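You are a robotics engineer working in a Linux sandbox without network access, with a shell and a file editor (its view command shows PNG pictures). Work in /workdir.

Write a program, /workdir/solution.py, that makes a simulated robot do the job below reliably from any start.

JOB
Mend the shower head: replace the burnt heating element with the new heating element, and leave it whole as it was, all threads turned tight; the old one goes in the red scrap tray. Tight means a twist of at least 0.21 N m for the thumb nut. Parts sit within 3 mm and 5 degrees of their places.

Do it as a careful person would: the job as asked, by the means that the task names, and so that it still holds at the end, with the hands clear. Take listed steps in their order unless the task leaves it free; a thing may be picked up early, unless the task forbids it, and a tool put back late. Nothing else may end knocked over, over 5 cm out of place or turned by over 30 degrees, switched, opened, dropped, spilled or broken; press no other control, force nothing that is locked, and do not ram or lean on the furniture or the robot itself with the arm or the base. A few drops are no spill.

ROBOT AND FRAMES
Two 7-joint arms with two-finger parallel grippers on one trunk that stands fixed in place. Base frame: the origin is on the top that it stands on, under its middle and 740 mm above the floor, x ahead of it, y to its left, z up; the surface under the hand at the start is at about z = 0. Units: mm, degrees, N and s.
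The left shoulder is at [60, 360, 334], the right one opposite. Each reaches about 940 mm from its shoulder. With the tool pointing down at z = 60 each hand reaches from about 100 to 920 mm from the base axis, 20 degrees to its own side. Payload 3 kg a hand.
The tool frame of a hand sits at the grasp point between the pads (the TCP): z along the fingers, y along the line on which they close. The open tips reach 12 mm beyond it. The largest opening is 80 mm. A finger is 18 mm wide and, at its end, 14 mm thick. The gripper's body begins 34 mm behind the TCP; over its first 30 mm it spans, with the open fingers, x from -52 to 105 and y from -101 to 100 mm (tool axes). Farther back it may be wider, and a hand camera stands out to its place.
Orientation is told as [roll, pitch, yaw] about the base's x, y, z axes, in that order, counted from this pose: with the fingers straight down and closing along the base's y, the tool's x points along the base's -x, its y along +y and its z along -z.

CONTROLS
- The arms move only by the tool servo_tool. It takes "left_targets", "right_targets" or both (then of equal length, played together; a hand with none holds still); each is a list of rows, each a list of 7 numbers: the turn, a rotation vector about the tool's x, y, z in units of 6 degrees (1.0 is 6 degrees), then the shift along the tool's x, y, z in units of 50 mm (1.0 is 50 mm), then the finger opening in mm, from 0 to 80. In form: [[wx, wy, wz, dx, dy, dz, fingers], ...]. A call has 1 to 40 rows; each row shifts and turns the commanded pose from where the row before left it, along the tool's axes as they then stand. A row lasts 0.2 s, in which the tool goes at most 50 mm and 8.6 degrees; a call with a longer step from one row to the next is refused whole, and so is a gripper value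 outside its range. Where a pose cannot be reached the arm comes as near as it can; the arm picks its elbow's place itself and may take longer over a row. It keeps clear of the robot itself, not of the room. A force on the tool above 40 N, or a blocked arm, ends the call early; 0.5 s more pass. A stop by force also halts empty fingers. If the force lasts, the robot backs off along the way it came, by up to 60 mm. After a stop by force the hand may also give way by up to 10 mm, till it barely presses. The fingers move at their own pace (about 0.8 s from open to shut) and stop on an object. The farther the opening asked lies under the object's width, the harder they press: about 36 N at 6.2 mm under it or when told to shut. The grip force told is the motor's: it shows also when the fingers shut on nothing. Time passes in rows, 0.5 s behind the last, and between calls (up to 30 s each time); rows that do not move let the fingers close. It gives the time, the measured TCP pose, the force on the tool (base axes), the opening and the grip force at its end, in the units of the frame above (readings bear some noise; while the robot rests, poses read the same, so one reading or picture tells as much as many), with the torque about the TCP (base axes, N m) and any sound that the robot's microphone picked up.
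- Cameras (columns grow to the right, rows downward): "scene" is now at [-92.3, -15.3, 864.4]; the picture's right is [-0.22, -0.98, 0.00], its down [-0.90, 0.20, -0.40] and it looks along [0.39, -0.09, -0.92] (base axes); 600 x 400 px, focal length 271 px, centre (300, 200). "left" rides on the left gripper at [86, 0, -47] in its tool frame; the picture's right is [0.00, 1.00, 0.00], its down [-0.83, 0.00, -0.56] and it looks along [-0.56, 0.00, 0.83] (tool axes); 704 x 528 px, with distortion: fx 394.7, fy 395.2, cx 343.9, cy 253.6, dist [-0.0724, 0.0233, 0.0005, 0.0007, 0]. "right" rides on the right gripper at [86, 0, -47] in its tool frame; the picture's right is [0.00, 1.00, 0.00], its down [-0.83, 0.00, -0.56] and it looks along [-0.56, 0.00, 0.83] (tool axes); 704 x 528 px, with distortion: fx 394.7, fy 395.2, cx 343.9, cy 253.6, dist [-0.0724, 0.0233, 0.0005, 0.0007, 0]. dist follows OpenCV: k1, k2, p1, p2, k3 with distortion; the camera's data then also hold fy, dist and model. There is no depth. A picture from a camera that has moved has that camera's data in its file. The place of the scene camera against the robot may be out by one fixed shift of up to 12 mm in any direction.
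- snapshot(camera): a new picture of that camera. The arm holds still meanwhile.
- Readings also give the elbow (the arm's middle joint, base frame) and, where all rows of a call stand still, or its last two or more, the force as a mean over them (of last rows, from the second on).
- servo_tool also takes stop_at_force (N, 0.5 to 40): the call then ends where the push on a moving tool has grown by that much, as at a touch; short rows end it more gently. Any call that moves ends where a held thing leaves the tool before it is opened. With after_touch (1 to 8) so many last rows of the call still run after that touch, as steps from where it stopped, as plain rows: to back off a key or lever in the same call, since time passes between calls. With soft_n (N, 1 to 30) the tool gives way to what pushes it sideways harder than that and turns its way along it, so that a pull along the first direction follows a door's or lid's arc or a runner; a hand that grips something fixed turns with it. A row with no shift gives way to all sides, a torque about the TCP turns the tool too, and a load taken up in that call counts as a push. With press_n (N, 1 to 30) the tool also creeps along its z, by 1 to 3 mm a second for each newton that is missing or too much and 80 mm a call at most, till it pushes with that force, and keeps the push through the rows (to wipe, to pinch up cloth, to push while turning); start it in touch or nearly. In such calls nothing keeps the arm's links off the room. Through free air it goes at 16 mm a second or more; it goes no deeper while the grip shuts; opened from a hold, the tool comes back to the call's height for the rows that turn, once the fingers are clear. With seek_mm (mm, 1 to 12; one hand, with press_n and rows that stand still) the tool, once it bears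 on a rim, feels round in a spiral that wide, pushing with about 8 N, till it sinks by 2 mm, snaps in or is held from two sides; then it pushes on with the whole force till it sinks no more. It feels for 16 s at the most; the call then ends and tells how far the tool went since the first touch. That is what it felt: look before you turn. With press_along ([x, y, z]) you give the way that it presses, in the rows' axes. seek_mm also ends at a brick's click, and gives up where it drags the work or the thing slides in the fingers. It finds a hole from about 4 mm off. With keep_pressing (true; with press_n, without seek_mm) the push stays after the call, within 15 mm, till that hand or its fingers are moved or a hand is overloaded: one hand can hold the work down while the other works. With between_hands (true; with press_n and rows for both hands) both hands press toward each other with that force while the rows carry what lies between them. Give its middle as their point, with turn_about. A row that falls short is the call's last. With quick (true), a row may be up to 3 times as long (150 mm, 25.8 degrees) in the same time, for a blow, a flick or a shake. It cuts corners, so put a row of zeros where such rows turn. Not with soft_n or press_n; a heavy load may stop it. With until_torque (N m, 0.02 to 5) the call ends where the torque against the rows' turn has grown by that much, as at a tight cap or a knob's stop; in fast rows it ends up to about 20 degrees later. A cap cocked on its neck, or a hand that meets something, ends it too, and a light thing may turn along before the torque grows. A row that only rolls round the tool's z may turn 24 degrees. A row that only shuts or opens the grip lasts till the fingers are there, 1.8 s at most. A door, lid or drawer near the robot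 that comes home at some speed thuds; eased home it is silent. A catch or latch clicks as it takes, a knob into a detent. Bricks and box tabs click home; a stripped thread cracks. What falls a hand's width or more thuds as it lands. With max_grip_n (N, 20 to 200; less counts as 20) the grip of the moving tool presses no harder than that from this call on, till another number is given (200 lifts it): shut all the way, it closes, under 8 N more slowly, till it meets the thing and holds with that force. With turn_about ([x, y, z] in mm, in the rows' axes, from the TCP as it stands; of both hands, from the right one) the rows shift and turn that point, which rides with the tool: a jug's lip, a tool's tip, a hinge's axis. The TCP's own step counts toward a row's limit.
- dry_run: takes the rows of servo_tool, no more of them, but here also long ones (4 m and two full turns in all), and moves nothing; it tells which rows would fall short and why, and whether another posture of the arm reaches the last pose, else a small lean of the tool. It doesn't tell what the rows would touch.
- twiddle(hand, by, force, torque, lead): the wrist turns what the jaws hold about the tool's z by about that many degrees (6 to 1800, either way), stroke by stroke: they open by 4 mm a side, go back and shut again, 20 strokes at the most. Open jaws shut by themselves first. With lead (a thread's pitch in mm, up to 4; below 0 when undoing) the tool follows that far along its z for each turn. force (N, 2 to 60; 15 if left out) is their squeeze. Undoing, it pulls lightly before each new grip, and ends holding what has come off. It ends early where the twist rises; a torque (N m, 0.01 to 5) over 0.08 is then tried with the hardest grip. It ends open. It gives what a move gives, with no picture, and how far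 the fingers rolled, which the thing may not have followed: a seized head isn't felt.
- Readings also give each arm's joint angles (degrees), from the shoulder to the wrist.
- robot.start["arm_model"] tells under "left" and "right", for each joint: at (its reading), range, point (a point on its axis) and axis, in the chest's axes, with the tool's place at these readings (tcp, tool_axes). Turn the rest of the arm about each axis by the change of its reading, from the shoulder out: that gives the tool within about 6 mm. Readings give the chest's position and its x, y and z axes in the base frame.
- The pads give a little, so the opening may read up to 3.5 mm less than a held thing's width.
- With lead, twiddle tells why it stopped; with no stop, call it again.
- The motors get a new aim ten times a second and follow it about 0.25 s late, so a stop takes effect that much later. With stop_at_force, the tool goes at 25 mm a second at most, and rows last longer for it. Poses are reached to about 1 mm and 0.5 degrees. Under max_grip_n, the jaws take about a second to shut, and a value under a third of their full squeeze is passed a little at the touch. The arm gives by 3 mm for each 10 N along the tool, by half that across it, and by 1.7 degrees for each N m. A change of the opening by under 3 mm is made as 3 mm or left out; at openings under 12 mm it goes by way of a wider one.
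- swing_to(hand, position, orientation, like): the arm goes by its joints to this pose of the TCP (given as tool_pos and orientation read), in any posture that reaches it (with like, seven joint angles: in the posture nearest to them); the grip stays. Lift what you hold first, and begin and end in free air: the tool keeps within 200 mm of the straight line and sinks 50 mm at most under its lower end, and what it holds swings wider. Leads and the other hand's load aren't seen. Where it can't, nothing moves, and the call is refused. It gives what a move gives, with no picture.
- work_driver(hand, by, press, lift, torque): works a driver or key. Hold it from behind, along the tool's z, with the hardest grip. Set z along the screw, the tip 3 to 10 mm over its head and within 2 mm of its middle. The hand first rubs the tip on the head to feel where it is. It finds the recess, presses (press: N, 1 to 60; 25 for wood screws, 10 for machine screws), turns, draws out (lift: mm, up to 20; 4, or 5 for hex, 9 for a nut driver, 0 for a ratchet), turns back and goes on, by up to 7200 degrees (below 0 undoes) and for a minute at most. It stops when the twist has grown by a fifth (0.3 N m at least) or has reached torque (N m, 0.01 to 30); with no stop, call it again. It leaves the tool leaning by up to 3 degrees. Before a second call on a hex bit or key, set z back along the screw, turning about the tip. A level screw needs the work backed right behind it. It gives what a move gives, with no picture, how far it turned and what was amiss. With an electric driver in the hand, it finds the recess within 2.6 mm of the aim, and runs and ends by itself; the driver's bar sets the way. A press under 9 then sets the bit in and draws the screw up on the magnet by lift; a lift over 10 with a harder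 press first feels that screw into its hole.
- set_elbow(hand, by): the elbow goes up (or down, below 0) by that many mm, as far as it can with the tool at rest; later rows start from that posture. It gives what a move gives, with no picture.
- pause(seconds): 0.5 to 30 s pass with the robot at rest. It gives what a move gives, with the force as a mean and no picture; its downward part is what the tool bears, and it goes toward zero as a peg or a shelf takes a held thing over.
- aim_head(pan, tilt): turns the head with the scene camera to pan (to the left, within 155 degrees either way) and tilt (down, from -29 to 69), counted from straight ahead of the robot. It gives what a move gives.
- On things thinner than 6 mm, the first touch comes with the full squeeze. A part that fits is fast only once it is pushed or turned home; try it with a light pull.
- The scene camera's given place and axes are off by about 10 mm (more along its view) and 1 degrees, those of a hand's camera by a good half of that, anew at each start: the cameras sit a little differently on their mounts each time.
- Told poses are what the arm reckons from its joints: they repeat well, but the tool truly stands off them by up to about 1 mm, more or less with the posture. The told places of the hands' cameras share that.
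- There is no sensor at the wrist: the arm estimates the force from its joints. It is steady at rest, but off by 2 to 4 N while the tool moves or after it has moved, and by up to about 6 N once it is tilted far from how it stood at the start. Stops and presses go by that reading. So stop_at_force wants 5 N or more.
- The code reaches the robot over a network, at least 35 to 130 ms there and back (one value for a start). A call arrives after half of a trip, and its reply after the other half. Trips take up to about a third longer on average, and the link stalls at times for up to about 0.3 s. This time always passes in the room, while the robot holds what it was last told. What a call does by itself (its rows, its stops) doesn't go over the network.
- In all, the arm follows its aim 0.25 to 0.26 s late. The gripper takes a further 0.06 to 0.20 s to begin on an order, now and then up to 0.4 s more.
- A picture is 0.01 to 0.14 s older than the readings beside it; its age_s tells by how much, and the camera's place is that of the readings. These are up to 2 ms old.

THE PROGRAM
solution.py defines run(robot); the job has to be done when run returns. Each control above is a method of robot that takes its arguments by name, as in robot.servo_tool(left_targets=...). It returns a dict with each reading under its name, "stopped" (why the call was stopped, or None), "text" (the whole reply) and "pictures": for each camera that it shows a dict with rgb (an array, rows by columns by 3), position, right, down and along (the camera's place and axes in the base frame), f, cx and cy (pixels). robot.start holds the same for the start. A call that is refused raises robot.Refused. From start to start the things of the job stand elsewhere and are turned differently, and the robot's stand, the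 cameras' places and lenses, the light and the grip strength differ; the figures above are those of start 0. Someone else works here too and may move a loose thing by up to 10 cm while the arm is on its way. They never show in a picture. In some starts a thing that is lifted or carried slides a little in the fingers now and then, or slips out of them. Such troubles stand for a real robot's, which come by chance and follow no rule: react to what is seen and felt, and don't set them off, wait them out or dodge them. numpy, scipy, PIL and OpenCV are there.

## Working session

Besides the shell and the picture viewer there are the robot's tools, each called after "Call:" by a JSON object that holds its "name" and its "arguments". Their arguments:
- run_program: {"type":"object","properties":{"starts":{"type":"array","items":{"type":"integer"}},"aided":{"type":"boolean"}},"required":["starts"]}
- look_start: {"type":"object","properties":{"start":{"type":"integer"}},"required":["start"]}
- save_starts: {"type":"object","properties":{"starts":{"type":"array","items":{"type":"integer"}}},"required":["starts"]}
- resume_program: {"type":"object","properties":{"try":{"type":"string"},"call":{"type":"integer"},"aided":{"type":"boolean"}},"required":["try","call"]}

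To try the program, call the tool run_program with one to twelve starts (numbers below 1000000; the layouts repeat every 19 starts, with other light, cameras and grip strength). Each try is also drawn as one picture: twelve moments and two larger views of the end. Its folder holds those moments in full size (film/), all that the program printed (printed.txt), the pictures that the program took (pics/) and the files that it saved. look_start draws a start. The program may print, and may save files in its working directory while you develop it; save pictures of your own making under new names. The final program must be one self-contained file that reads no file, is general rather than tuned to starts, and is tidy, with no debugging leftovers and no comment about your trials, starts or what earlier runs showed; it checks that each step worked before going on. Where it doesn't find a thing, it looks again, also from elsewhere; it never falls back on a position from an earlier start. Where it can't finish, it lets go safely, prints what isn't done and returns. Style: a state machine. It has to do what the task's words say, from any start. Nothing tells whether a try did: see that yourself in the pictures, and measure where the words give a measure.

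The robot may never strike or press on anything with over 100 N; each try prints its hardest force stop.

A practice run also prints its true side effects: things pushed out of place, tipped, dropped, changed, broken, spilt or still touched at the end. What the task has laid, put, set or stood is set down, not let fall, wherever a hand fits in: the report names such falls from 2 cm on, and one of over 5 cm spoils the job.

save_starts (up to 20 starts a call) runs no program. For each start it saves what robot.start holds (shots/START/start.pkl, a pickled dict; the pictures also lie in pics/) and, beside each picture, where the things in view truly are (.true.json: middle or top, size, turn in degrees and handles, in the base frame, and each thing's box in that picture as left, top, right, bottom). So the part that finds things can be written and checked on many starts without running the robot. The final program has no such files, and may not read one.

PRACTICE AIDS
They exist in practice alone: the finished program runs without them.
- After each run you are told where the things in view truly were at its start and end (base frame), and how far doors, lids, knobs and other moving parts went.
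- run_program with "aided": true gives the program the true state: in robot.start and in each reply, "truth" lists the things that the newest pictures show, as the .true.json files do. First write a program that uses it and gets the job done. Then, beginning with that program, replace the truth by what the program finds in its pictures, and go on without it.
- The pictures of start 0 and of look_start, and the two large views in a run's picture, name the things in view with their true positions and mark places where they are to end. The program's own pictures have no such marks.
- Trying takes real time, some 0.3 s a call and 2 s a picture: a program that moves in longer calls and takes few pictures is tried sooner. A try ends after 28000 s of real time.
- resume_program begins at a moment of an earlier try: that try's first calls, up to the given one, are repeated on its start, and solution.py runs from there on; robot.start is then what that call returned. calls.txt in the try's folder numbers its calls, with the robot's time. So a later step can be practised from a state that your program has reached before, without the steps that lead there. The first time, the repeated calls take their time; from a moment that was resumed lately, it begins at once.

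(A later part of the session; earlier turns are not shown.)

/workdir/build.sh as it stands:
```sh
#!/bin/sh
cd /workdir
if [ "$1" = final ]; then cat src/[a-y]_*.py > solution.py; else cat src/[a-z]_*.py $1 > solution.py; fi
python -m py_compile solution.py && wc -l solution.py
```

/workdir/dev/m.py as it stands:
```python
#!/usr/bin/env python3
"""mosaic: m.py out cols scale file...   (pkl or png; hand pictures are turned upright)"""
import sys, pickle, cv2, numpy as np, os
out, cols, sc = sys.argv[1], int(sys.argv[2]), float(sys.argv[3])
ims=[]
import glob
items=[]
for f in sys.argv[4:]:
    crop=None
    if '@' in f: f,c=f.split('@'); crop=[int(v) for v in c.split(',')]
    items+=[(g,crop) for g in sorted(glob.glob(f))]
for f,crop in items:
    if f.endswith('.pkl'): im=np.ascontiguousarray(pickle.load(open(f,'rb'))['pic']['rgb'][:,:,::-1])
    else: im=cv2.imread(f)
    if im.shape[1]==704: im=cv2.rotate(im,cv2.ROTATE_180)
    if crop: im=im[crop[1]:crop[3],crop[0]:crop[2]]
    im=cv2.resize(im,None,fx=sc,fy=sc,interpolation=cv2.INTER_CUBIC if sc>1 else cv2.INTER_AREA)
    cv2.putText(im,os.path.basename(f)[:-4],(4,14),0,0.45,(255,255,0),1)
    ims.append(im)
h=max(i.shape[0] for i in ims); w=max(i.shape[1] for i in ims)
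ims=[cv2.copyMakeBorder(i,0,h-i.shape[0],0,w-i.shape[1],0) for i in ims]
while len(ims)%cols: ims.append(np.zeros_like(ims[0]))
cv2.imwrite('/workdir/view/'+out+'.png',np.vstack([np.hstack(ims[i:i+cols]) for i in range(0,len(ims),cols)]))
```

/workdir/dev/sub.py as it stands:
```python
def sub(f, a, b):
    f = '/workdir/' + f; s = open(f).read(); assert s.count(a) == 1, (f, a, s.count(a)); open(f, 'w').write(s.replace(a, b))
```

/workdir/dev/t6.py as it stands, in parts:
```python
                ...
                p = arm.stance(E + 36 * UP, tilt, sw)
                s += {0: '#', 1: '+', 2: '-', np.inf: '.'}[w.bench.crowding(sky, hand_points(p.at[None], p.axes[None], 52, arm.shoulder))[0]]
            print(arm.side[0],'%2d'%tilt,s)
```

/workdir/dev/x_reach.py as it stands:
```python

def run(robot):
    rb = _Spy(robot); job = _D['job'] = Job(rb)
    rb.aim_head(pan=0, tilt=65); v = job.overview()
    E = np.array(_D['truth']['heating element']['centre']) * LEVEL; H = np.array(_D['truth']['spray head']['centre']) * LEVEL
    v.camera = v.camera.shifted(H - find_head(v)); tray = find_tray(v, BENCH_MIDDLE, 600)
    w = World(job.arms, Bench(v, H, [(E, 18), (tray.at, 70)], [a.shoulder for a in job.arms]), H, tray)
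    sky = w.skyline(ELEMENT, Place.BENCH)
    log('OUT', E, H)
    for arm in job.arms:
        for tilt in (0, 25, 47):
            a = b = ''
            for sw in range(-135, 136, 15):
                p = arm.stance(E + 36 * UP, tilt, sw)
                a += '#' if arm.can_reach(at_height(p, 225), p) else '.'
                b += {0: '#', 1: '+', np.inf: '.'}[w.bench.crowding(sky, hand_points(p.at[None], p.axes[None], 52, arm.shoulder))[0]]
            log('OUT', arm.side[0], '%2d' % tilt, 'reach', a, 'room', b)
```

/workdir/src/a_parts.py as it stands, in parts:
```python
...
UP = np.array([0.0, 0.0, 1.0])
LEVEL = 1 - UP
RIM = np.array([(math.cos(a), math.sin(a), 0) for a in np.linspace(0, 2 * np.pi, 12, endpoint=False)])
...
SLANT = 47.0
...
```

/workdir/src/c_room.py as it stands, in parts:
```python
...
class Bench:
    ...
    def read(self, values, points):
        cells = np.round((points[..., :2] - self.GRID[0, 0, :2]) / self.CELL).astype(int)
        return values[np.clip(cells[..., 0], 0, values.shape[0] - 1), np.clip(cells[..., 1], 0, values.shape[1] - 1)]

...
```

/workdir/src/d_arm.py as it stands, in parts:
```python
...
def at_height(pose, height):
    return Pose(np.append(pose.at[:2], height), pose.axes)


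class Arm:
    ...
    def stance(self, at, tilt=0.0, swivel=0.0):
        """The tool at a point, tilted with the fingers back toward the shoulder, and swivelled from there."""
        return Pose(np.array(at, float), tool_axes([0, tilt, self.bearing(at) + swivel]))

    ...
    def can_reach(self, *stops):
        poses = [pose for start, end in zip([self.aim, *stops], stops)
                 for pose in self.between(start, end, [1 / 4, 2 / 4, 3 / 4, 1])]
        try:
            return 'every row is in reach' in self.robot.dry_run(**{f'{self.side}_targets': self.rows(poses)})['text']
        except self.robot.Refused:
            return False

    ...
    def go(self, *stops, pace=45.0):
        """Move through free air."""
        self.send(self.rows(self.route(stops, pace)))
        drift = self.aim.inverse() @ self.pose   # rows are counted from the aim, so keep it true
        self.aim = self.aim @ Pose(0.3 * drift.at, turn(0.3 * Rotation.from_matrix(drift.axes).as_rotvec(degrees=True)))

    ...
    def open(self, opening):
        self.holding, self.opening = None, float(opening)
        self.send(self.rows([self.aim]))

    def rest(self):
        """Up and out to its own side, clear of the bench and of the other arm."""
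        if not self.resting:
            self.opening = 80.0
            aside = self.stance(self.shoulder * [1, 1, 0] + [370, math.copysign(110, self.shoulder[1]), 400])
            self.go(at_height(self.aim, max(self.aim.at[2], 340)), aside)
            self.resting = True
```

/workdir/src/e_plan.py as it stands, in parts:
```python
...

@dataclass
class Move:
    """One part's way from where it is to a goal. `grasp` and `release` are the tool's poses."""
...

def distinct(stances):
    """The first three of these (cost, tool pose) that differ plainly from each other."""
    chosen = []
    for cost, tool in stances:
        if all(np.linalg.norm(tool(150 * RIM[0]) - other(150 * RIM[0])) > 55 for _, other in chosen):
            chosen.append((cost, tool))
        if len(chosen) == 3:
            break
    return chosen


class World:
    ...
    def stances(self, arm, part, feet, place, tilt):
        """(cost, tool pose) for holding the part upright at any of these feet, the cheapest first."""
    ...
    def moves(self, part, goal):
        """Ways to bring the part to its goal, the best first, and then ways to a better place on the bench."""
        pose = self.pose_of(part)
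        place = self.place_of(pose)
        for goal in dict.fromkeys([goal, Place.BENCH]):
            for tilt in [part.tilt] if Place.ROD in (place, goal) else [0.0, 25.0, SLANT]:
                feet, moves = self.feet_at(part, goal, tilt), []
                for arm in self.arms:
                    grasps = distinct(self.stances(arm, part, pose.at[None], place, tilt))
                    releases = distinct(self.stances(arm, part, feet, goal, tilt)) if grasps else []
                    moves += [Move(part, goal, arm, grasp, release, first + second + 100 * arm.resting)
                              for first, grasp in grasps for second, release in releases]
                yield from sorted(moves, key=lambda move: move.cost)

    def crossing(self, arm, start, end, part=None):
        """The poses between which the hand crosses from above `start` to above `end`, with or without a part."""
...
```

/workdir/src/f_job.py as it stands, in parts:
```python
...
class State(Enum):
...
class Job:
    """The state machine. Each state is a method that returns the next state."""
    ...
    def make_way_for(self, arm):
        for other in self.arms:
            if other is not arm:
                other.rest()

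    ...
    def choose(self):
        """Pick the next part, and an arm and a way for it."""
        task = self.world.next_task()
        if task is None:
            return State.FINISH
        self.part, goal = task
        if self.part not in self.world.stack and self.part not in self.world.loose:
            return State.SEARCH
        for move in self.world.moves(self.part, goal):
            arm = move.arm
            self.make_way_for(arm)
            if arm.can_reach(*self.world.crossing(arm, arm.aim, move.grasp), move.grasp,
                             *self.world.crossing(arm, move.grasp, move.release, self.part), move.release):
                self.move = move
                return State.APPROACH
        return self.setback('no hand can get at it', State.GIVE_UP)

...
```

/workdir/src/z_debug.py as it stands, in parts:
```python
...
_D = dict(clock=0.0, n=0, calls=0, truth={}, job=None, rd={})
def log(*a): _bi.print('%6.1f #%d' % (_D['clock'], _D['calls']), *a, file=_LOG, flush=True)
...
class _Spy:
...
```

```bash
cd /workdir; grep -h "dry\|OUT" runs/026_start6/log.txt | cut -c1-170 | sed 's/hand would fall short//' | head -40
```

```text
   7.6 #4 OUT [ 250. -211.    0.] [ 270. -110.    0.]
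   7.6 #23     dry l left : row 5, 6, 7, 8 (row 5: the arm would meet the other arm; short by 35.0 mm and 0.0 degrees; another posture of the arm rea
   7.6 #23 OUT l  0 reach ##################. room ...................
   7.6 #24     dry l left : row 4 (row 4: the arm would meet the other arm; short by 11.0 mm and 3.0 degrees; another posture of the arm reaches the 
   7.6 #25     dry l left : row 4, 6, 7, 8 (row 4: the arm would meet the other arm; short by 7.0 mm and 2.0 degrees; another posture of the arm reac
   7.6 #26     dry l left : row 5, 6, 7, 8 (row 5: the arm would meet the other arm; short by 46.0 mm and 0.0 degrees; another posture of the arm rea
   7.6 #27     dry l left : row 4, 5, 6, 7, 8 (row 4: the arm would meet the other arm; short by 11.0 mm and 2.0 degrees; another posture of the arm 
   7.6 #28     dry l left : row 4, 5, 6, 7, 8 (row 4: the arm would meet the other arm; short by 10.0 mm and 2.0 degrees; another posture of the arm 
   7.6 #29     dry l left : row 4, 5, 6, 7, 8 (row 4: the arm would meet the other arm; short by 11.0 mm and 2.0 degrees; another posture of the arm 
   7.6 #30     dry l left : row 5 (row 5: the arm would meet the other arm; short by 24.0 mm and 0.0 degrees; another posture of the arm reaches the 
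   7.6 #31     dry l left : row 4 (row 4: the arm would meet the other arm; short by 9.0 mm and 1.0 degrees; another posture of the arm reaches the l
   7.6 #32     dry l left : row 4 (row 4: the arm would meet the other arm; short by 6.0 mm and 1.0 degrees; another posture of the arm reaches the l
   7.6 #42 OUT l 25 reach .........########## room .......+...........
   7.6 #43     dry l left : row 4 (row 4: the arm would meet the other arm; short by 14.0 mm and 3.0 degrees; no clear posture reaches the last pose 
   7.6 #44     dry l left : row 4, 5, 6, 7, 8 (row 4: the arm would meet the other arm; short by 29.0 mm and 7.0 degrees; another posture of the arm 
   7.6 #45     dry l left : row 4, 5, 6, 7, 8 (row 4: the arm would meet the other arm; short by 79.0 mm and 17.0 degrees; no clear posture reaches t
   7.6 #46     dry l left : row 4, 5, 6, 7, 8 (row 4: the arm would meet the other arm; short by 85.0 mm and 17.0 degrees; no clear posture reaches t
   7.6 #47     dry l left : row 4, 5, 6, 7, 8 (row 4: the arm would meet the other arm; short by 75.0 mm and 13.0 degrees; no clear posture reaches t
   7.6 #48     dry l left : row 4, 5, 6, 7, 8 (row 4: the arm would meet the other arm; short by 69.0 mm and 12.0 degrees; no clear posture reaches t
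   7.6 #49     dry l left : row 4, 5, 6, 7, 8 (row 4: the arm would meet the other arm; short by 58.0 mm and 9.0 degrees; no clear posture reaches th
   7.6 #50     dry l left : row 4, 5, 6, 7, 8 (row 4: the arm would meet the other arm; short by 35.0 mm and 5.0 degrees; no clear posture reaches th
   7.6 #51     dry l left : row 5, 6, 7, 8 (row 5: the arm would meet the other arm; short by 47.0 mm and 0.0 degrees; another posture of the arm rea
   7.6 #61 OUT l 47 reach .........########## room ...................
   7.6 #62     dry r right : row 5, 6, 7, 8 (row 5: joint 2, 4 at its end (1 is at the shoulder); short by 24.0 mm and 0.0 degrees; another posture o
   7.6 #63     dry r right : row 5, 6, 7, 8 (row 5: joint 2, 4 at its end (1 is at the shoulder); short by 24.0 mm and 0.0 degrees; another posture o
   7.6 #64     dry r right : row 5, 6, 7, 8 (row 5: joint 2, 4 at its end (1 is at the shoulder); short by 24.0 mm and 0.0 degrees; another posture o
   7.6 #65     dry r right : row 5, 6, 7, 8 (row 5: joint 2, 4 at its end (1 is at the shoulder); short by 24.0 mm and 0.0 degrees; another posture o
   7.6 #66     dry r right : row 5, 6, 7, 8 (row 5: joint 2, 4 at its end (1 is at the shoulder); short by 24.0 mm and 0.0 degrees; another posture o
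   7.6 #67     dry r right : row 5, 6, 7, 8 (row 5: joint 2, 4 at its end (1 is at the shoulder); short by 24.0 mm and 0.0 degrees; another posture o
   7.6 #68     dry r right : row 5, 6, 7, 8 (row 5: joint 2, 4 at its end (1 is at the shoulder); short by 24.0 mm and 0.0 degrees; another posture o
   7.6 #69     dry r right : row 5, 6, 7, 8 (row 5: joint 2, 4 at its end (1 is at the shoulder); short by 24.0 mm and 0.0 degrees; another posture o
   7.6 #70     dry r right : row 5, 6, 7, 8 (row 5: joint 2, 4 at its end (1 is at the shoulder); short by 24.0 mm and 0.0 degrees; another posture o
   7.6 #71     dry r right : row 5, 6, 7, 8 (row 5: joint 2, 4 at its end (1 is at the shoulder); short by 24.0 mm and 0.0 degrees; another posture o
   7.6 #72     dry r right : row 5, 6, 7, 8 (row 5: joint 2, 4 at its end (1 is at the shoulder); short by 24.0 mm and 0.0 degrees; another posture o
   7.6 #73     dry r right : row 5, 6, 7, 8 (row 5: joint 2, 4 at its end (1 is at the shoulder); short by 24.0 mm and 0.0 degrees; another posture o
   7.6 #74     dry r right : row 5, 6, 7, 8 (row 5: joint 2, 4 at its end (1 is at the shoulder); short by 24.0 mm and 0.0 degrees; another posture o
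   7.6 #75     dry r right : row 5, 6, 7, 8 (row 5: joint 2, 4 at its end (1 is at the shoulder); short by 24.0 mm and 0.0 degrees; another posture o
   7.6 #76     dry r right : row 5, 6, 7, 8 (row 5: joint 2, 4 at its end (1 is at the shoulder); short by 24.0 mm and 0.0 degrees; another posture o
   7.6 #77     dry r right : row 5, 6, 7, 8 (row 5: joint 2, 4 at its end (1 is at the shoulder); short by 24.0 mm and 0.0 degrees; another posture o
   7.6 #78     dry r right : row 5, 6, 7, 8 (row 5: joint 2, 4 at its end (1 is at the shoulder); short by 24.0 mm and 0.0 degrees; another posture o
```

View /workdir/runs/026_start6/film.png

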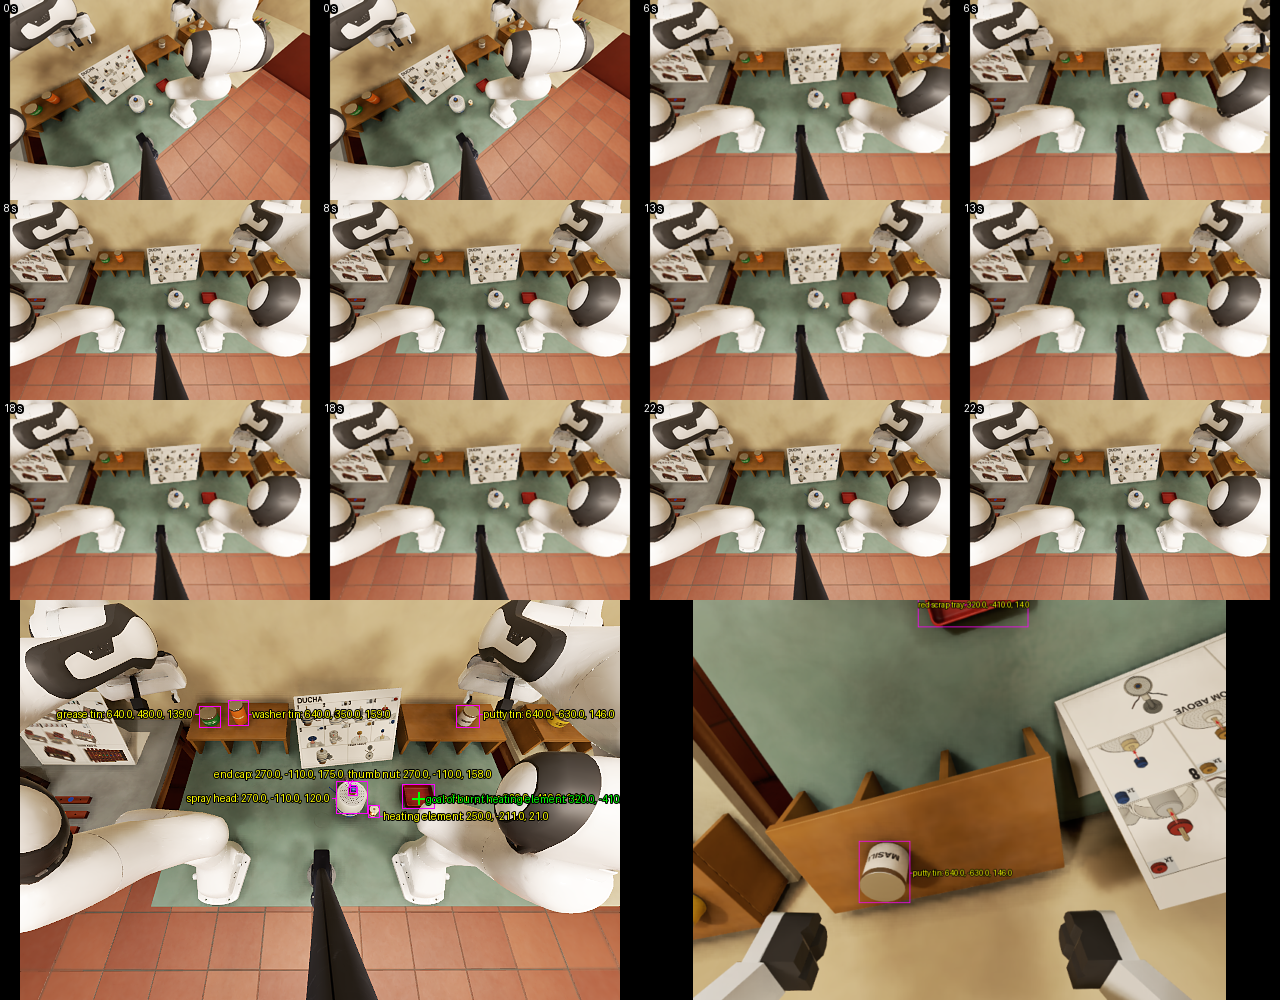

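```bash
cd /workdir; python - <<'EOF'
exec(open('dev/sub.py').read())
sub('src/d_arm.py', "[370, math.copysign(110, self.shoulder[1]), 400]", "[190, math.copysign(330, self.shoulder[1]), 420]")
s=open('dev/x_reach.py').read().replace('(0, 25, 47)','(-12, 0, 25, 47)').replace("{0: '#', 1: '+', np.inf: '.'}","{0: '#', 1: '+', 2: '-', np.inf: '.'}")
open('dev/x_reach.py','w').write(s)
EOF
./build.sh dev/x_reach.py
```

```text
1189 solution.py
```

Call:
{"name": "run_program", "arguments": {"starts": [7,11,6], "aided": true}}

```text
start 7: the program ran to its end; ended at 24 s after 156 calls; force stops 0; side effects: none; picture: runs/027_start7/film.png
truly, at the start (base frame, mm): heating element middle [84.0, 168.0, 21.0], turned 29.0 degrees; spray head middle [270.0, 90.0, 120.0], turned -90.0 degrees; thumb nut middle [270.0, 90.0, 158.0], turned -90.0 degrees; end cap middle [270.0, 90.0, 175.0], turned -90.0 degrees; scrap top [320.0, -210.0, 4.0], turned -90.0 degrees; washer tin middle [640.0, 550.0, 159.0], turned -90.0 degrees; putty tin middle [640.0, -430.0, 146.0], turned -90.0 degrees; shower leaflet middle [543.0, 102.0, 133.0], turned -97.0 degrees; grease tin middle [640.0, 680.0, 139.0], turned -90.0 degrees
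truly, at the end (base frame, mm): heating element middle [84.0, 168.0, 21.0], turned 29.0 degrees; spray head middle [270.0, 90.0, 120.0], turned -90.0 degrees; thumb nut middle [270.0, 90.0, 158.0], turned -90.0 degrees; end cap middle [270.0, 90.0, 175.0], turned -90.0 degrees; scrap top [320.0, -210.0, 4.0], turned -90.0 degrees

start 11: the program ran to its end; ended at 20 s after 156 calls; force stops 0; side effects: none; picture: runs/027_start11/film.png
truly, at the start (base frame, mm): heating element middle [84.0, 156.0, 21.0], turned -111.0 degrees; spray head middle [220.0, 140.0, 120.0], turned -90.0 degrees; thumb nut middle [220.0, 140.0, 158.0], turned -90.0 degrees; end cap middle [220.0, 140.0, 175.0], turned -90.0 degrees; scrap top [270.0, -160.0, 4.0], turned -90.0 degrees; washer tin middle [590.0, 600.0, 159.0], turned -90.0 degrees; grease tin middle [590.0, 730.0, 139.0], turned -90.0 degrees; shower leaflet middle [501.0, 130.0, 133.0], turned -97.0 degrees; putty tin middle [590.0, -380.0, 146.0], turned -90.0 degrees
truly, at the end (base frame, mm): heating element middle [84.0, 156.0, 21.0], turned -111.0 degrees; spray head middle [220.0, 140.0, 120.0], turned -90.0 degrees; thumb nut middle [220.0, 140.0, 158.0], turned -90.0 degrees; end cap middle [220.0, 140.0, 175.0], turned -90.0 degrees; scrap top [270.0, -160.0, 4.0], turned -90.0 degrees; washer tin middle [590.0, 600.0, 159.0], turned -90.0 degrees; grease tin middle [590.0, 730.0, 139.0], turned -90.0 degrees

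start 6: the program ran to its end; ended at 29 s after 156 calls; force stops 0; side effects: none; picture: runs/027_start6/film.png
truly, at the start (base frame, mm): heating element middle [250.0, -211.0, 21.0], turned -38.0 degrees; spray head middle [270.0, -110.0, 120.0], turned -90.0 degrees; thumb nut middle [270.0, -110.0, 158.0], turned -90.0 degrees; end cap middle [270.0, -110.0, 175.0], turned -90.0 degrees; scrap top [320.0, -410.0, 4.0], turned -90.0 degrees; shower leaflet middle [585.0, -109.0, 133.0], turned -83.0 degrees; putty tin middle [640.0, -630.0, 146.0], turned -90.0 degrees
truly, at the end (base frame, mm): heating element middle [250.0, -211.0, 21.0], turned -38.0 degrees; spray head middle [270.0, -110.0, 120.0], turned -90.0 degrees; thumb nut middle [270.0, -110.0, 158.0], turned -90.0 degrees; end cap middle [270.0, -110.0, 175.0], turned -90.0 degrees; scrap top [320.0, -410.0, 4.0], turned -90.0 degrees
```

```bash
cd /workdir; grep -h OUT runs/027_start*/log.txt | sed 's/.*OUT//'; python dev/m.py b 3 1 runs/027_start*/pics/*scene.png
```

```text
 [ 84. 156.   0.] [220. 140.   0.]
 l -12 reach ................... room .....-.....+++++++-
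 l  0 reach ................... room .....+.....+++++++.
 l 25 reach .....#########..... room +++++++.....-......
 l 47 reach ....#...########... room +++++++-...........
 r -12 reach .....#....###...... room +++++++.....-......
 r  0 reach ......######....... room +++++++.....-.....+
 r 25 reach ###................ room .....-.....++++++++
 r 47 reach ####............... room ..........-++++++++
 [ 250. -211.    0.] [ 270. -110.    0.]
 l -12 reach ##########...##.... room ...................
 l  0 reach #########...######. room ...................
 l 25 reach ..........######### room ....-+-+...........
 l 47 reach ..........######### room ....-++++..........
 r -12 reach ##...............## room ...................
 r  0 reach ................... room ...................
 r 25 reach ....###########.... room -..................
 r 47 reach ...#############... room +-.................
 [ 84. 168.   0.] [270.  90.   0.]
 l -12 reach ................... room +++++++++++++++++++
 l  0 reach ................... room +++++++++++++++++++
 l 25 reach ......########..... room +++++++++++++++++++
 l 47 reach ....#...#######.... room ++++++++++++-.-++++
 r -12 reach ......#######...... room +++++++++++++++++++
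 r  0 reach .......####........ room +++++++++++++++++++
 r 25 reach .#................. room +++++++++++++++++++
 r 47 reach ####............... room +..++++++++++++++++
```

View /workdir/view/b.png

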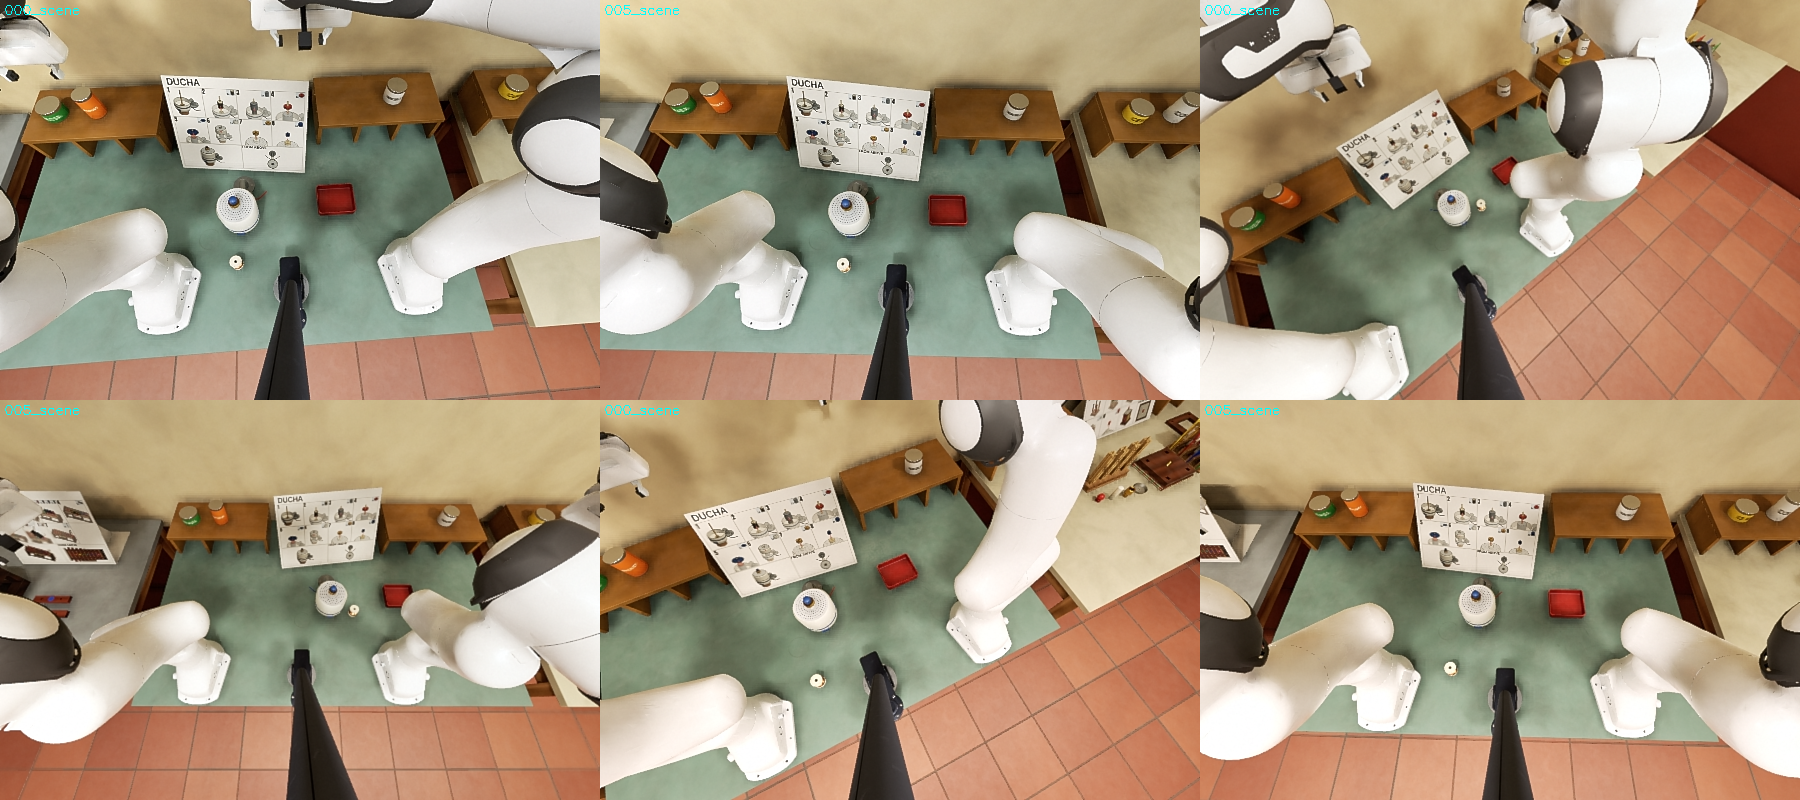

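```bash
cd /workdir; cat > dev/x_rest.py <<'EOF'

def run(robot):
    rb = _Spy(robot); job = _D['job'] = Job(rb)
    rb.aim_head(pan=0, tilt=65); L, R = job.arms; L.rest()
    E = np.array([250., -211, 0])
    for dist, z in ((390, 400), (390, 540), (300, 480)):
      for bear in (0, -16, -32):
        R.go(R.stance([60 + dist * math.cos(math.radians(bear)), -360 + dist * math.sin(math.radians(bear)), z]))
        out = []
        for tilt in (18, 25, 47):
            a = ''
            for sw in range(-60, 1, 15):
                p = L.stance(E + 36 * UP, tilt, sw)
                a += '#' if L.can_reach(at_height(p, 225), p) else '.'
            out.append(a)
        log('OUT', dist, z, bear, *out, R.reply['right_elbow'], R.reply['right_joint angles'])
EOF
./build.sh dev/x_rest.py
```

```text
1188 solution.py
```

Call:
{"name": "run_program", "arguments": {"starts": [6]}}

```text
start 6: the program crashed; ended at 8 s after 2 calls; force stops 0; side effects: none; picture: runs/028_start6/film.png
truly, at the start (base frame, mm): heating element middle [250.0, -211.0, 21.0], turned -38.0 degrees; spray head middle [270.0, -110.0, 120.0], turned -90.0 degrees; thumb nut middle [270.0, -110.0, 158.0], turned -90.0 degrees; end cap middle [270.0, -110.0, 175.0], turned -90.0 degrees; scrap top [320.0, -410.0, 4.0], turned -90.0 degrees; shower leaflet middle [585.0, -109.0, 133.0], turned -83.0 degrees; putty tin middle [640.0, -630.0, 146.0], turned -90.0 degrees
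truly, at the end (base frame, mm): heating element middle [250.0, -211.0, 21.0], turned -38.0 degrees; spray head middle [270.0, -110.0, 120.0], turned -90.0 degrees; thumb nut middle [270.0, -110.0, 158.0], turned -90.0 degrees; end cap middle [270.0, -110.0, 175.0], turned -90.0 degrees; scrap top [320.0, -410.0, 4.0], turned -90.0 degrees; putty tin middle [640.0, -630.0, 146.0], turned -90.0 degrees
Traceback (most recent call last):
  File "solution.py", line 1180, in run
    R.go(R.stance([60 + dist * math.cos(math.radians(bear)), -360 + dist * math.sin(math.radians(bear)), z]))
         ~~~~~~~~^^^^^^^^^^^^^^^^^^^^^^^^^^^^^^^^^^^^^^^^^^^^^^^^^^^^^^^^^^^^^^^^^^^^^^^^^^^^^^^^^^^^^^^^^^^
  File "solution.py", line 546, in stance
    return Pose(np.array(at, float), tool_axes([0, tilt, self.bearing(at) + swivel]))
                                                         ~~~~~~~~~~~~^^^^
  File "solution.py", line 542, in bearing
    return np.degrees(np.arctan2(at[..., 1] - self.shoulder[1], at[..., 0] - self.shoulder[0]))
                                 ~~^^^^^^^^
TypeError: list indices must be integers or slices, not tuple
```

```bash
cd /workdir; grep -h OUT runs/028_start*/log.txt | sed 's/.*OUT//'
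```

```text
(no output)
```

```bash
cd /workdir; sed -i 's/R.stance(\[60\(.*\), z\]))/R.stance(np.array([60\1, z])))/' dev/x_rest.py; ./build.sh dev/x_rest.py; grep "R.go" dev/x_rest.py
```

```text
1188 solution.py
        R.go(R.stance(np.array([60 + dist * math.cos(math.radians(bear)), -360 + dist * math.sin(math.radians(bear)), z])))
```

Call:
{"name": "run_program", "arguments": {"starts": [6], "aided": true}}

```text
start 6: the program ran to its end; ended at 40 s after 146 calls; force stops 0; side effects: none; picture: runs/029_start6/film.png
truly, at the start (base frame, mm): heating element middle [250.0, -211.0, 21.0], turned -38.0 degrees; spray head middle [270.0, -110.0, 120.0], turned -90.0 degrees; thumb nut middle [270.0, -110.0, 158.0], turned -90.0 degrees; end cap middle [270.0, -110.0, 175.0], turned -90.0 degrees; scrap top [320.0, -410.0, 4.0], turned -90.0 degrees; shower leaflet middle [585.0, -109.0, 133.0], turned -83.0 degrees; putty tin middle [640.0, -630.0, 146.0], turned -90.0 degrees
truly, at the end (base frame, mm): heating element middle [250.0, -211.0, 21.0], turned -38.0 degrees; spray head middle [270.0, -110.0, 120.0], turned -90.0 degrees; thumb nut middle [270.0, -110.0, 158.0], turned -90.0 degrees; end cap middle [270.0, -110.0, 175.0], turned -90.0 degrees; scrap top [320.0, -410.0, 4.0], turned -90.0 degrees
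```

```bash
cd /workdir; grep -h OUT runs/029_start*/log.txt | sed 's/.*OUT//'
```

```text
 390 400 0 ##### ..### ..... [-26.1, -303.0, 644.0] [-19.9, -31.9, 16.8, 138.4, 9.1, 72.6, -8.4]
 390 400 -16 .#### ....# ....# [-14.8, -305.0, 646.8] [-27.7, -30.8, 9.9, 138.5, 5.3, 72.0, -4.7]
 390 400 -32 .##.. ..... ....# [-9.0, -300.9, 648.1] [-36.8, -30.7, 4.1, 138.8, 2.3, 71.6, -2.1]
 390 540 0 ##### ...## ....# [-14.9, -309.0, 647.9] [-20.7, -29.8, 14.8, 116.3, 7.3, 92.7, -7.5]
 390 540 -16 .##.# ....# ....# [-6.1, -309.9, 649.9] [-28.4, -29.0, 8.9, 116.5, 4.4, 92.2, -4.6]
 390 540 -32 .##.. ..... ....# [-3.0, -312.9, 651.2] [-34.8, -28.6, 2.1, 116.5, 0.8, 92.2, -0.7]
 300 480 0 ##### ..### ..... [-105.2, -280.0, 604.0] [-20.1, -48.3, 13.0, 137.3, 9.5, 90.3, -11.2]
 300 480 -16 ##### ....# ....# [-92.0, -270.0, 608.9] [-27.3, -47.2, 7.2, 137.6, 5.5, 89.4, -6.4]
 300 480 -32 .##.. ....# ....# [-80.1, -254.9, 610.0] [-35.6, -46.9, 2.4, 137.8, 1.8, 88.9, -1.8]
```

```bash
cd /workdir; python - <<'EOF'
exec(open('dev/sub.py').read())
sub('src/d_arm.py', '''            aside = self.stance(self.shoulder * [1, 1, 0] + [190, math.copysign(330, self.shoulder[1]), 420])
''', '''            aside = self.stance(self.shoulder * LEVEL + [350, 0, 520])
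''')
sub('src/d_arm.py', "Up and out to its own side, clear", "Up in front of its own shoulder, clear")
sub('src/e_plan.py', '''def distinct(stances):
    """The first three of these (cost, tool pose) that differ plainly from each other."""
    chosen = []
    for cost, tool in stances:
        if all(np.linalg.norm(tool(150 * RIM[0]) - other(150 * RIM[0])) > 55 for _, other in chosen):
            chosen.append((cost, tool))
        if len(chosen) == 3:
            break
    return chosen
''', '''def distinct(stances, apart, most):
    """The first few of these (cost, tool pose) that put the hand's camera at plainly different places."""
    chosen = []
    for cost, tool in stances:
        if all(np.linalg.norm(tool([100, 0, -100]) - other([100, 0, -100])) + np.linalg.norm(tool([0, 100, 0]) - other([0, 100, 0])) > apart
               for _, other in chosen):
            chosen.append((cost, tool))
        if len(chosen) == most:
            break
    return chosen
''')
sub('src/e_plan.py', '''def distinct(stances, apart, most):
    """The first few of these (cost, tool pose) that put the hand's camera at plainly different places."""
    chosen = []
    for cost, tool in stances:
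        if all(np.linalg.norm(tool([100, 0, -100]) - other([100, 0, -100])) + np.linalg.norm(tool([0, 100, 0]) - other([0, 100, 0])) > apart
               for _, other in chosen):
''', '''def distinct(stances, apart, most):
    """The first few of these (cost, tool pose) that put the end of the gripper's body that many mm apart."""
    chosen = []
    for cost, tool in stances:
        if all(math.dist(tool([0, 100, 0]), other([0, 100, 0])) > apart for _, other in chosen):
''')
sub('src/e_plan.py', "[0.0, 25.0, SLANT]", "[0.0, 18.0, 32.0, SLANT, -15.0]")
sub('src/e_plan.py', "place, tilt))\n                    releases = distinct(self.stances(arm, part, feet, goal, tilt))", "place, tilt), 22, 10)\n                    releases = distinct(self.stances(arm, part, feet, goal, tilt), 45, 5)")
sub('src/f_job.py', '''        for move in self.world.moves(self.part, goal):
            arm = move.arm
            self.make_way_for(arm)
            if arm.can_reach(*self.world.crossing(arm, arm.aim, move.grasp), move.grasp,
                             *self.world.crossing(arm, move.grasp, move.release, self.part), move.release):
                self.move = move
                return State.APPROACH
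''', '''        out_of_reach = []
        for move in self.world.moves(self.part, goal):
            arm = move.arm
            if move.grasp in out_of_reach or move.release in out_of_reach:
                continue
            self.make_way_for(arm)
            there = [*self.world.crossing(arm, arm.aim, move.grasp), move.grasp]
            if arm.can_reach(*there, *self.world.crossing(arm, move.grasp, move.release, self.part), move.release):
                self.move = move
                return State.APPROACH
            out_of_reach.append(move.release if arm.can_reach(*there) else move.grasp)
''')
sub('src/a_parts.py', '''@dataclass
class Pose:''', '''@dataclass(eq=False)
class Pose:''')
sub('src/d_arm.py', "+ [1, 1, 0]" if False else '''        """The tool at a point, tilted''', '''        """The tool at a point, tilted''')
EOF
python dev/t5.py; ./build.sh
```

```text
0|Rca 387|Rnu 288|Rhe 209|Rsc 247|Rri 246|Rel 305|Rel 254|Rri 246|Rsc 247|Rhe 209|Rnu 306|Rca 284|2.7
1|Rca 337|Rnu 170|Rhe 484|Lsc 323|Lri 167|Lel 344|Rel 410|Lri 267|Lsc 223|Rhe 584|Rnu 167|Rca 234|2.3
2|Lca 533|Lnu 298|Rhe 315|Rsc 330|Lri 293|Rel 500|Lel 556|Lri 187|Lsc 413|Rhe 312|Lnu 398|Lca 433|2.8
3|Rca 411|Rnu 316|Rhe 654 +34|Rsc 296|Lri 293|Lel 373|Rel 635|Lri 287|Rsc 396|Rhe 654 +34|Rnu 316|Rca 305|2.9
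4|Rca 399|Rnu 304|Rhe 212|Rsc 288|Rri 246|Rel 312|Rel 333|Rri 246|Rsc 288|Rhe 212|Rnu 298|Rca 293|2.7
5|Rca 318|Rnu 274|Rhe 602 +7|Rsc 330|Lri 293|Lel 384|Rel 368|Lri 287|Lsc 413|Rhe 702 +7|Rnu 256|Rca 215|3.6
6|Lca 417|Lnu 324|Lhe 393|Lsc 239|Lri 244|Rel 394|Lel 394|Lri 244|Lsc 233|Lhe 393|Lnu 324|Lca 317|2.2
7|Rca 321|Rnu 218|Rhe 537 +47|Rsc 393|Rri 247|Rel 341|Rel 370|Rri 247|Rsc 387|Rhe 537 +47|Rnu 218|Rca 218|2.6
8|Rca 412|Lnu 307|Lhe 355|Lsc 309|Lri 247|Lel 377|Rel 469|Rri 186|Rsc 346|Lhe 455|Lnu 207|Rca 412|2.1
9|Rca 345|Rnu 342|Rhe 587 +25|Rsc 330|Lri 293|Lel 378|Lel 393|Lri 187|Lsc 413|Rhe 681 +25|Rnu 336|Rca 215|3.1
10|Rca 326|Rnu 172|Rhe 209|Rsc 372|Rri 246|Rel 309|Rel 312|Rri 246|Rsc 369|Rhe 203|Rnu 172|Rca 223|2.7
11|Rca 446|Rnu 164|NONE spray head|1.9
12|Lca 400|Lnu 197|Lhe 393|Lsc 338|Lri 263|Rel 399|Rel 469|Rri 206|Rsc 302|Lhe 493|Lnu 197|Lca 300|2.0
13|Lca 377|Lnu 291|Lhe 356|Rsc 325|Rri 197|Rel 314|Rel 411|Rri 191|Rsc 222|Lhe 456|Lnu 285|Lca 409|2.7
14|Lca 326|Lnu 180|Lhe 411|Lsc 225|Lri 283|Lel 379|Lel 303|Lri 283|Lsc 225|Lhe 411|Lnu 180|Lca 223|2.7
15|Lca 366|Lnu 279|Lhe 503 +20|Lsc 330|Lri 236|Rel 398|Rel 345|Rri 173|Rsc 384|Lhe 603 +20|Lnu 276|Lca 263|2.1
16|Rca 419|Rnu 315|Lhe 448|Rsc 360|Lri 309|Lel 365|Rel 299|Lri 309|Rsc 360|Lhe 448|Rnu 403|Rca 319|3.7
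17|Rca 335|Rnu 285|Rhe 493 +20|Rsc 247|Rri 246|Rel 317|Rel 369|Rri 246|Rsc 247|Rhe 493 +20|Rnu 282|Rca 385|2.8
18|Lca 415|Lnu 277|Lhe 429 +34|Rsc 359|Rri 230|Rel 308|Rel 253|Rri 227|Rsc 256|Lhe 529 +34|Lnu 394|Lca 312|2.6
1176 solution.py
```

Call:
{"name": "run_program", "arguments": {"starts": [0,6,2], "aided": true}}

```text
start 0: the program ran to its end; ended at 295 s after 174 calls; force stops 0; side effects: none; picture: runs/030_start0/film.png
truly, at the start (base frame, mm): heating element middle [227.0, 206.0, 21.0], turned -1.0 degrees; spray head middle [270.0, 40.0, 120.0], turned -90.0 degrees; thumb nut middle [270.0, 40.0, 158.0], turned -90.0 degrees; end cap middle [270.0, 40.0, 175.0], turned -90.0 degrees; scrap top [320.0, -260.0, 4.0], turned -90.0 degrees; washer tin middle [640.0, 500.0, 159.0], turned -90.0 degrees; putty tin middle [640.0, -480.0, 146.0], turned -90.0 degrees; shower leaflet middle [619.0, 53.0, 133.0], turned -91.0 degrees
truly, at the end (base frame, mm): heating element middle [252.0, 175.0, 16.0], turned 49.0 degrees; heating chamber middle [190.0, -160.0, 24.0], turned -97.0 degrees; seal ring middle [190.0, -160.0, 52.0], turned -97.0 degrees; filter screen middle [369.0, 200.0, 8.0], turned -19.0 degrees; spray head middle [107.0, 77.0, 32.0], turned -71.0 degrees; thumb nut middle [429.0, -160.0, 6.0], turned -9.0 degrees; end cap middle [370.0, -120.0, 9.0], turned -99.0 degrees
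293 new heating element: it slipped out of the fingers
295 new heating element: a pose is out of reach
295 Not done: new heating element: a pose is out of reach

start 6: the program ran to its end; ended at 292 s after 219 calls; force stops 0; side effects: none; picture: runs/030_start6/film.png
truly, at the start (base frame, mm): heating element middle [250.0, -211.0, 21.0], turned -38.0 degrees; spray head middle [270.0, -110.0, 120.0], turned -90.0 degrees; thumb nut middle [270.0, -110.0, 158.0], turned -90.0 degrees; end cap middle [270.0, -110.0, 175.0], turned -90.0 degrees; scrap top [320.0, -410.0, 4.0], turned -90.0 degrees; shower leaflet middle [585.0, -109.0, 133.0], turned -83.0 degrees; putty tin middle [640.0, -630.0, 146.0], turned -90.0 degrees
truly, at the end (base frame, mm): heating element middle [250.0, -211.0, 21.0], turned -38.0 degrees; heating chamber middle [170.0, 80.0, 24.0], turned -81.0 degrees; seal ring middle [170.0, 80.0, 52.0], turned -81.0 degrees; filter screen middle [289.0, 121.0, 8.0], turned -85.0 degrees; spray head middle [450.0, 240.0, 32.0], turned -40.0 degrees; thumb nut middle [310.0, -279.0, 6.0], turned 44.0 degrees; end cap middle [110.0, -61.0, 9.0], turned -107.0 degrees; burnt heating element middle [309.0, -402.0, 25.0], turned -150.0 degrees; scrap top [320.0, -410.0, 4.0], turned -90.0 degrees; washer tin middle [640.0, 350.0, 159.0], turned -90.0 degrees
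285 new heating element: no hand can get at it
285 Not done: new heating element: no hand can get at it

start 2: the program ran to its end; ended at 319 s after 200 calls; force stops 0; side effects: none; picture: runs/030_start2/film.png
truly, at the start (base frame, mm): heating element middle [328.0, 359.0, 21.0], turned -144.0 degrees; spray head middle [220.0, 40.0, 120.0], turned -90.0 degrees; thumb nut middle [220.0, 40.0, 158.0], turned -90.0 degrees; end cap middle [220.0, 40.0, 175.0], turned -90.0 degrees; scrap top [270.0, -260.0, 4.0], turned -90.0 degrees; washer tin middle [590.0, 500.0, 159.0], turned -90.0 degrees; shower leaflet middle [501.0, 31.0, 133.0], turned -88.0 degrees; grease tin middle [590.0, 630.0, 139.0], turned -90.0 degrees; putty tin middle [590.0, -480.0, 146.0], turned -90.0 degrees
truly, at the end (base frame, mm): heating element middle [328.0, 359.0, 21.0], turned -144.0 degrees; heating chamber middle [129.0, -100.0, 24.0], turned -94.0 degrees; seal ring middle [129.0, -100.0, 52.0], turned -94.0 degrees; filter screen middle [290.0, 479.0, 8.0], turned 17.0 degrees; spray head middle [269.0, 240.0, 32.0], turned -87.0 degrees; thumb nut middle [189.0, -161.0, 6.0], turned -54.0 degrees; end cap middle [289.0, -119.0, 9.0], turned -90.0 degrees; burnt heating element middle [268.0, -258.0, 25.0], turned 27.0 degrees; scrap top [270.0, -260.0, 4.0], turned -90.0 degrees; washer tin middle [590.0, 500.0, 159.0], turned -90.0 degrees; putty tin middle [590.0, -480.0, 146.0], turned -90.0 degrees
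313 new heating element: it is not where it was
319 Not done: new heating element: it is not where it was
```

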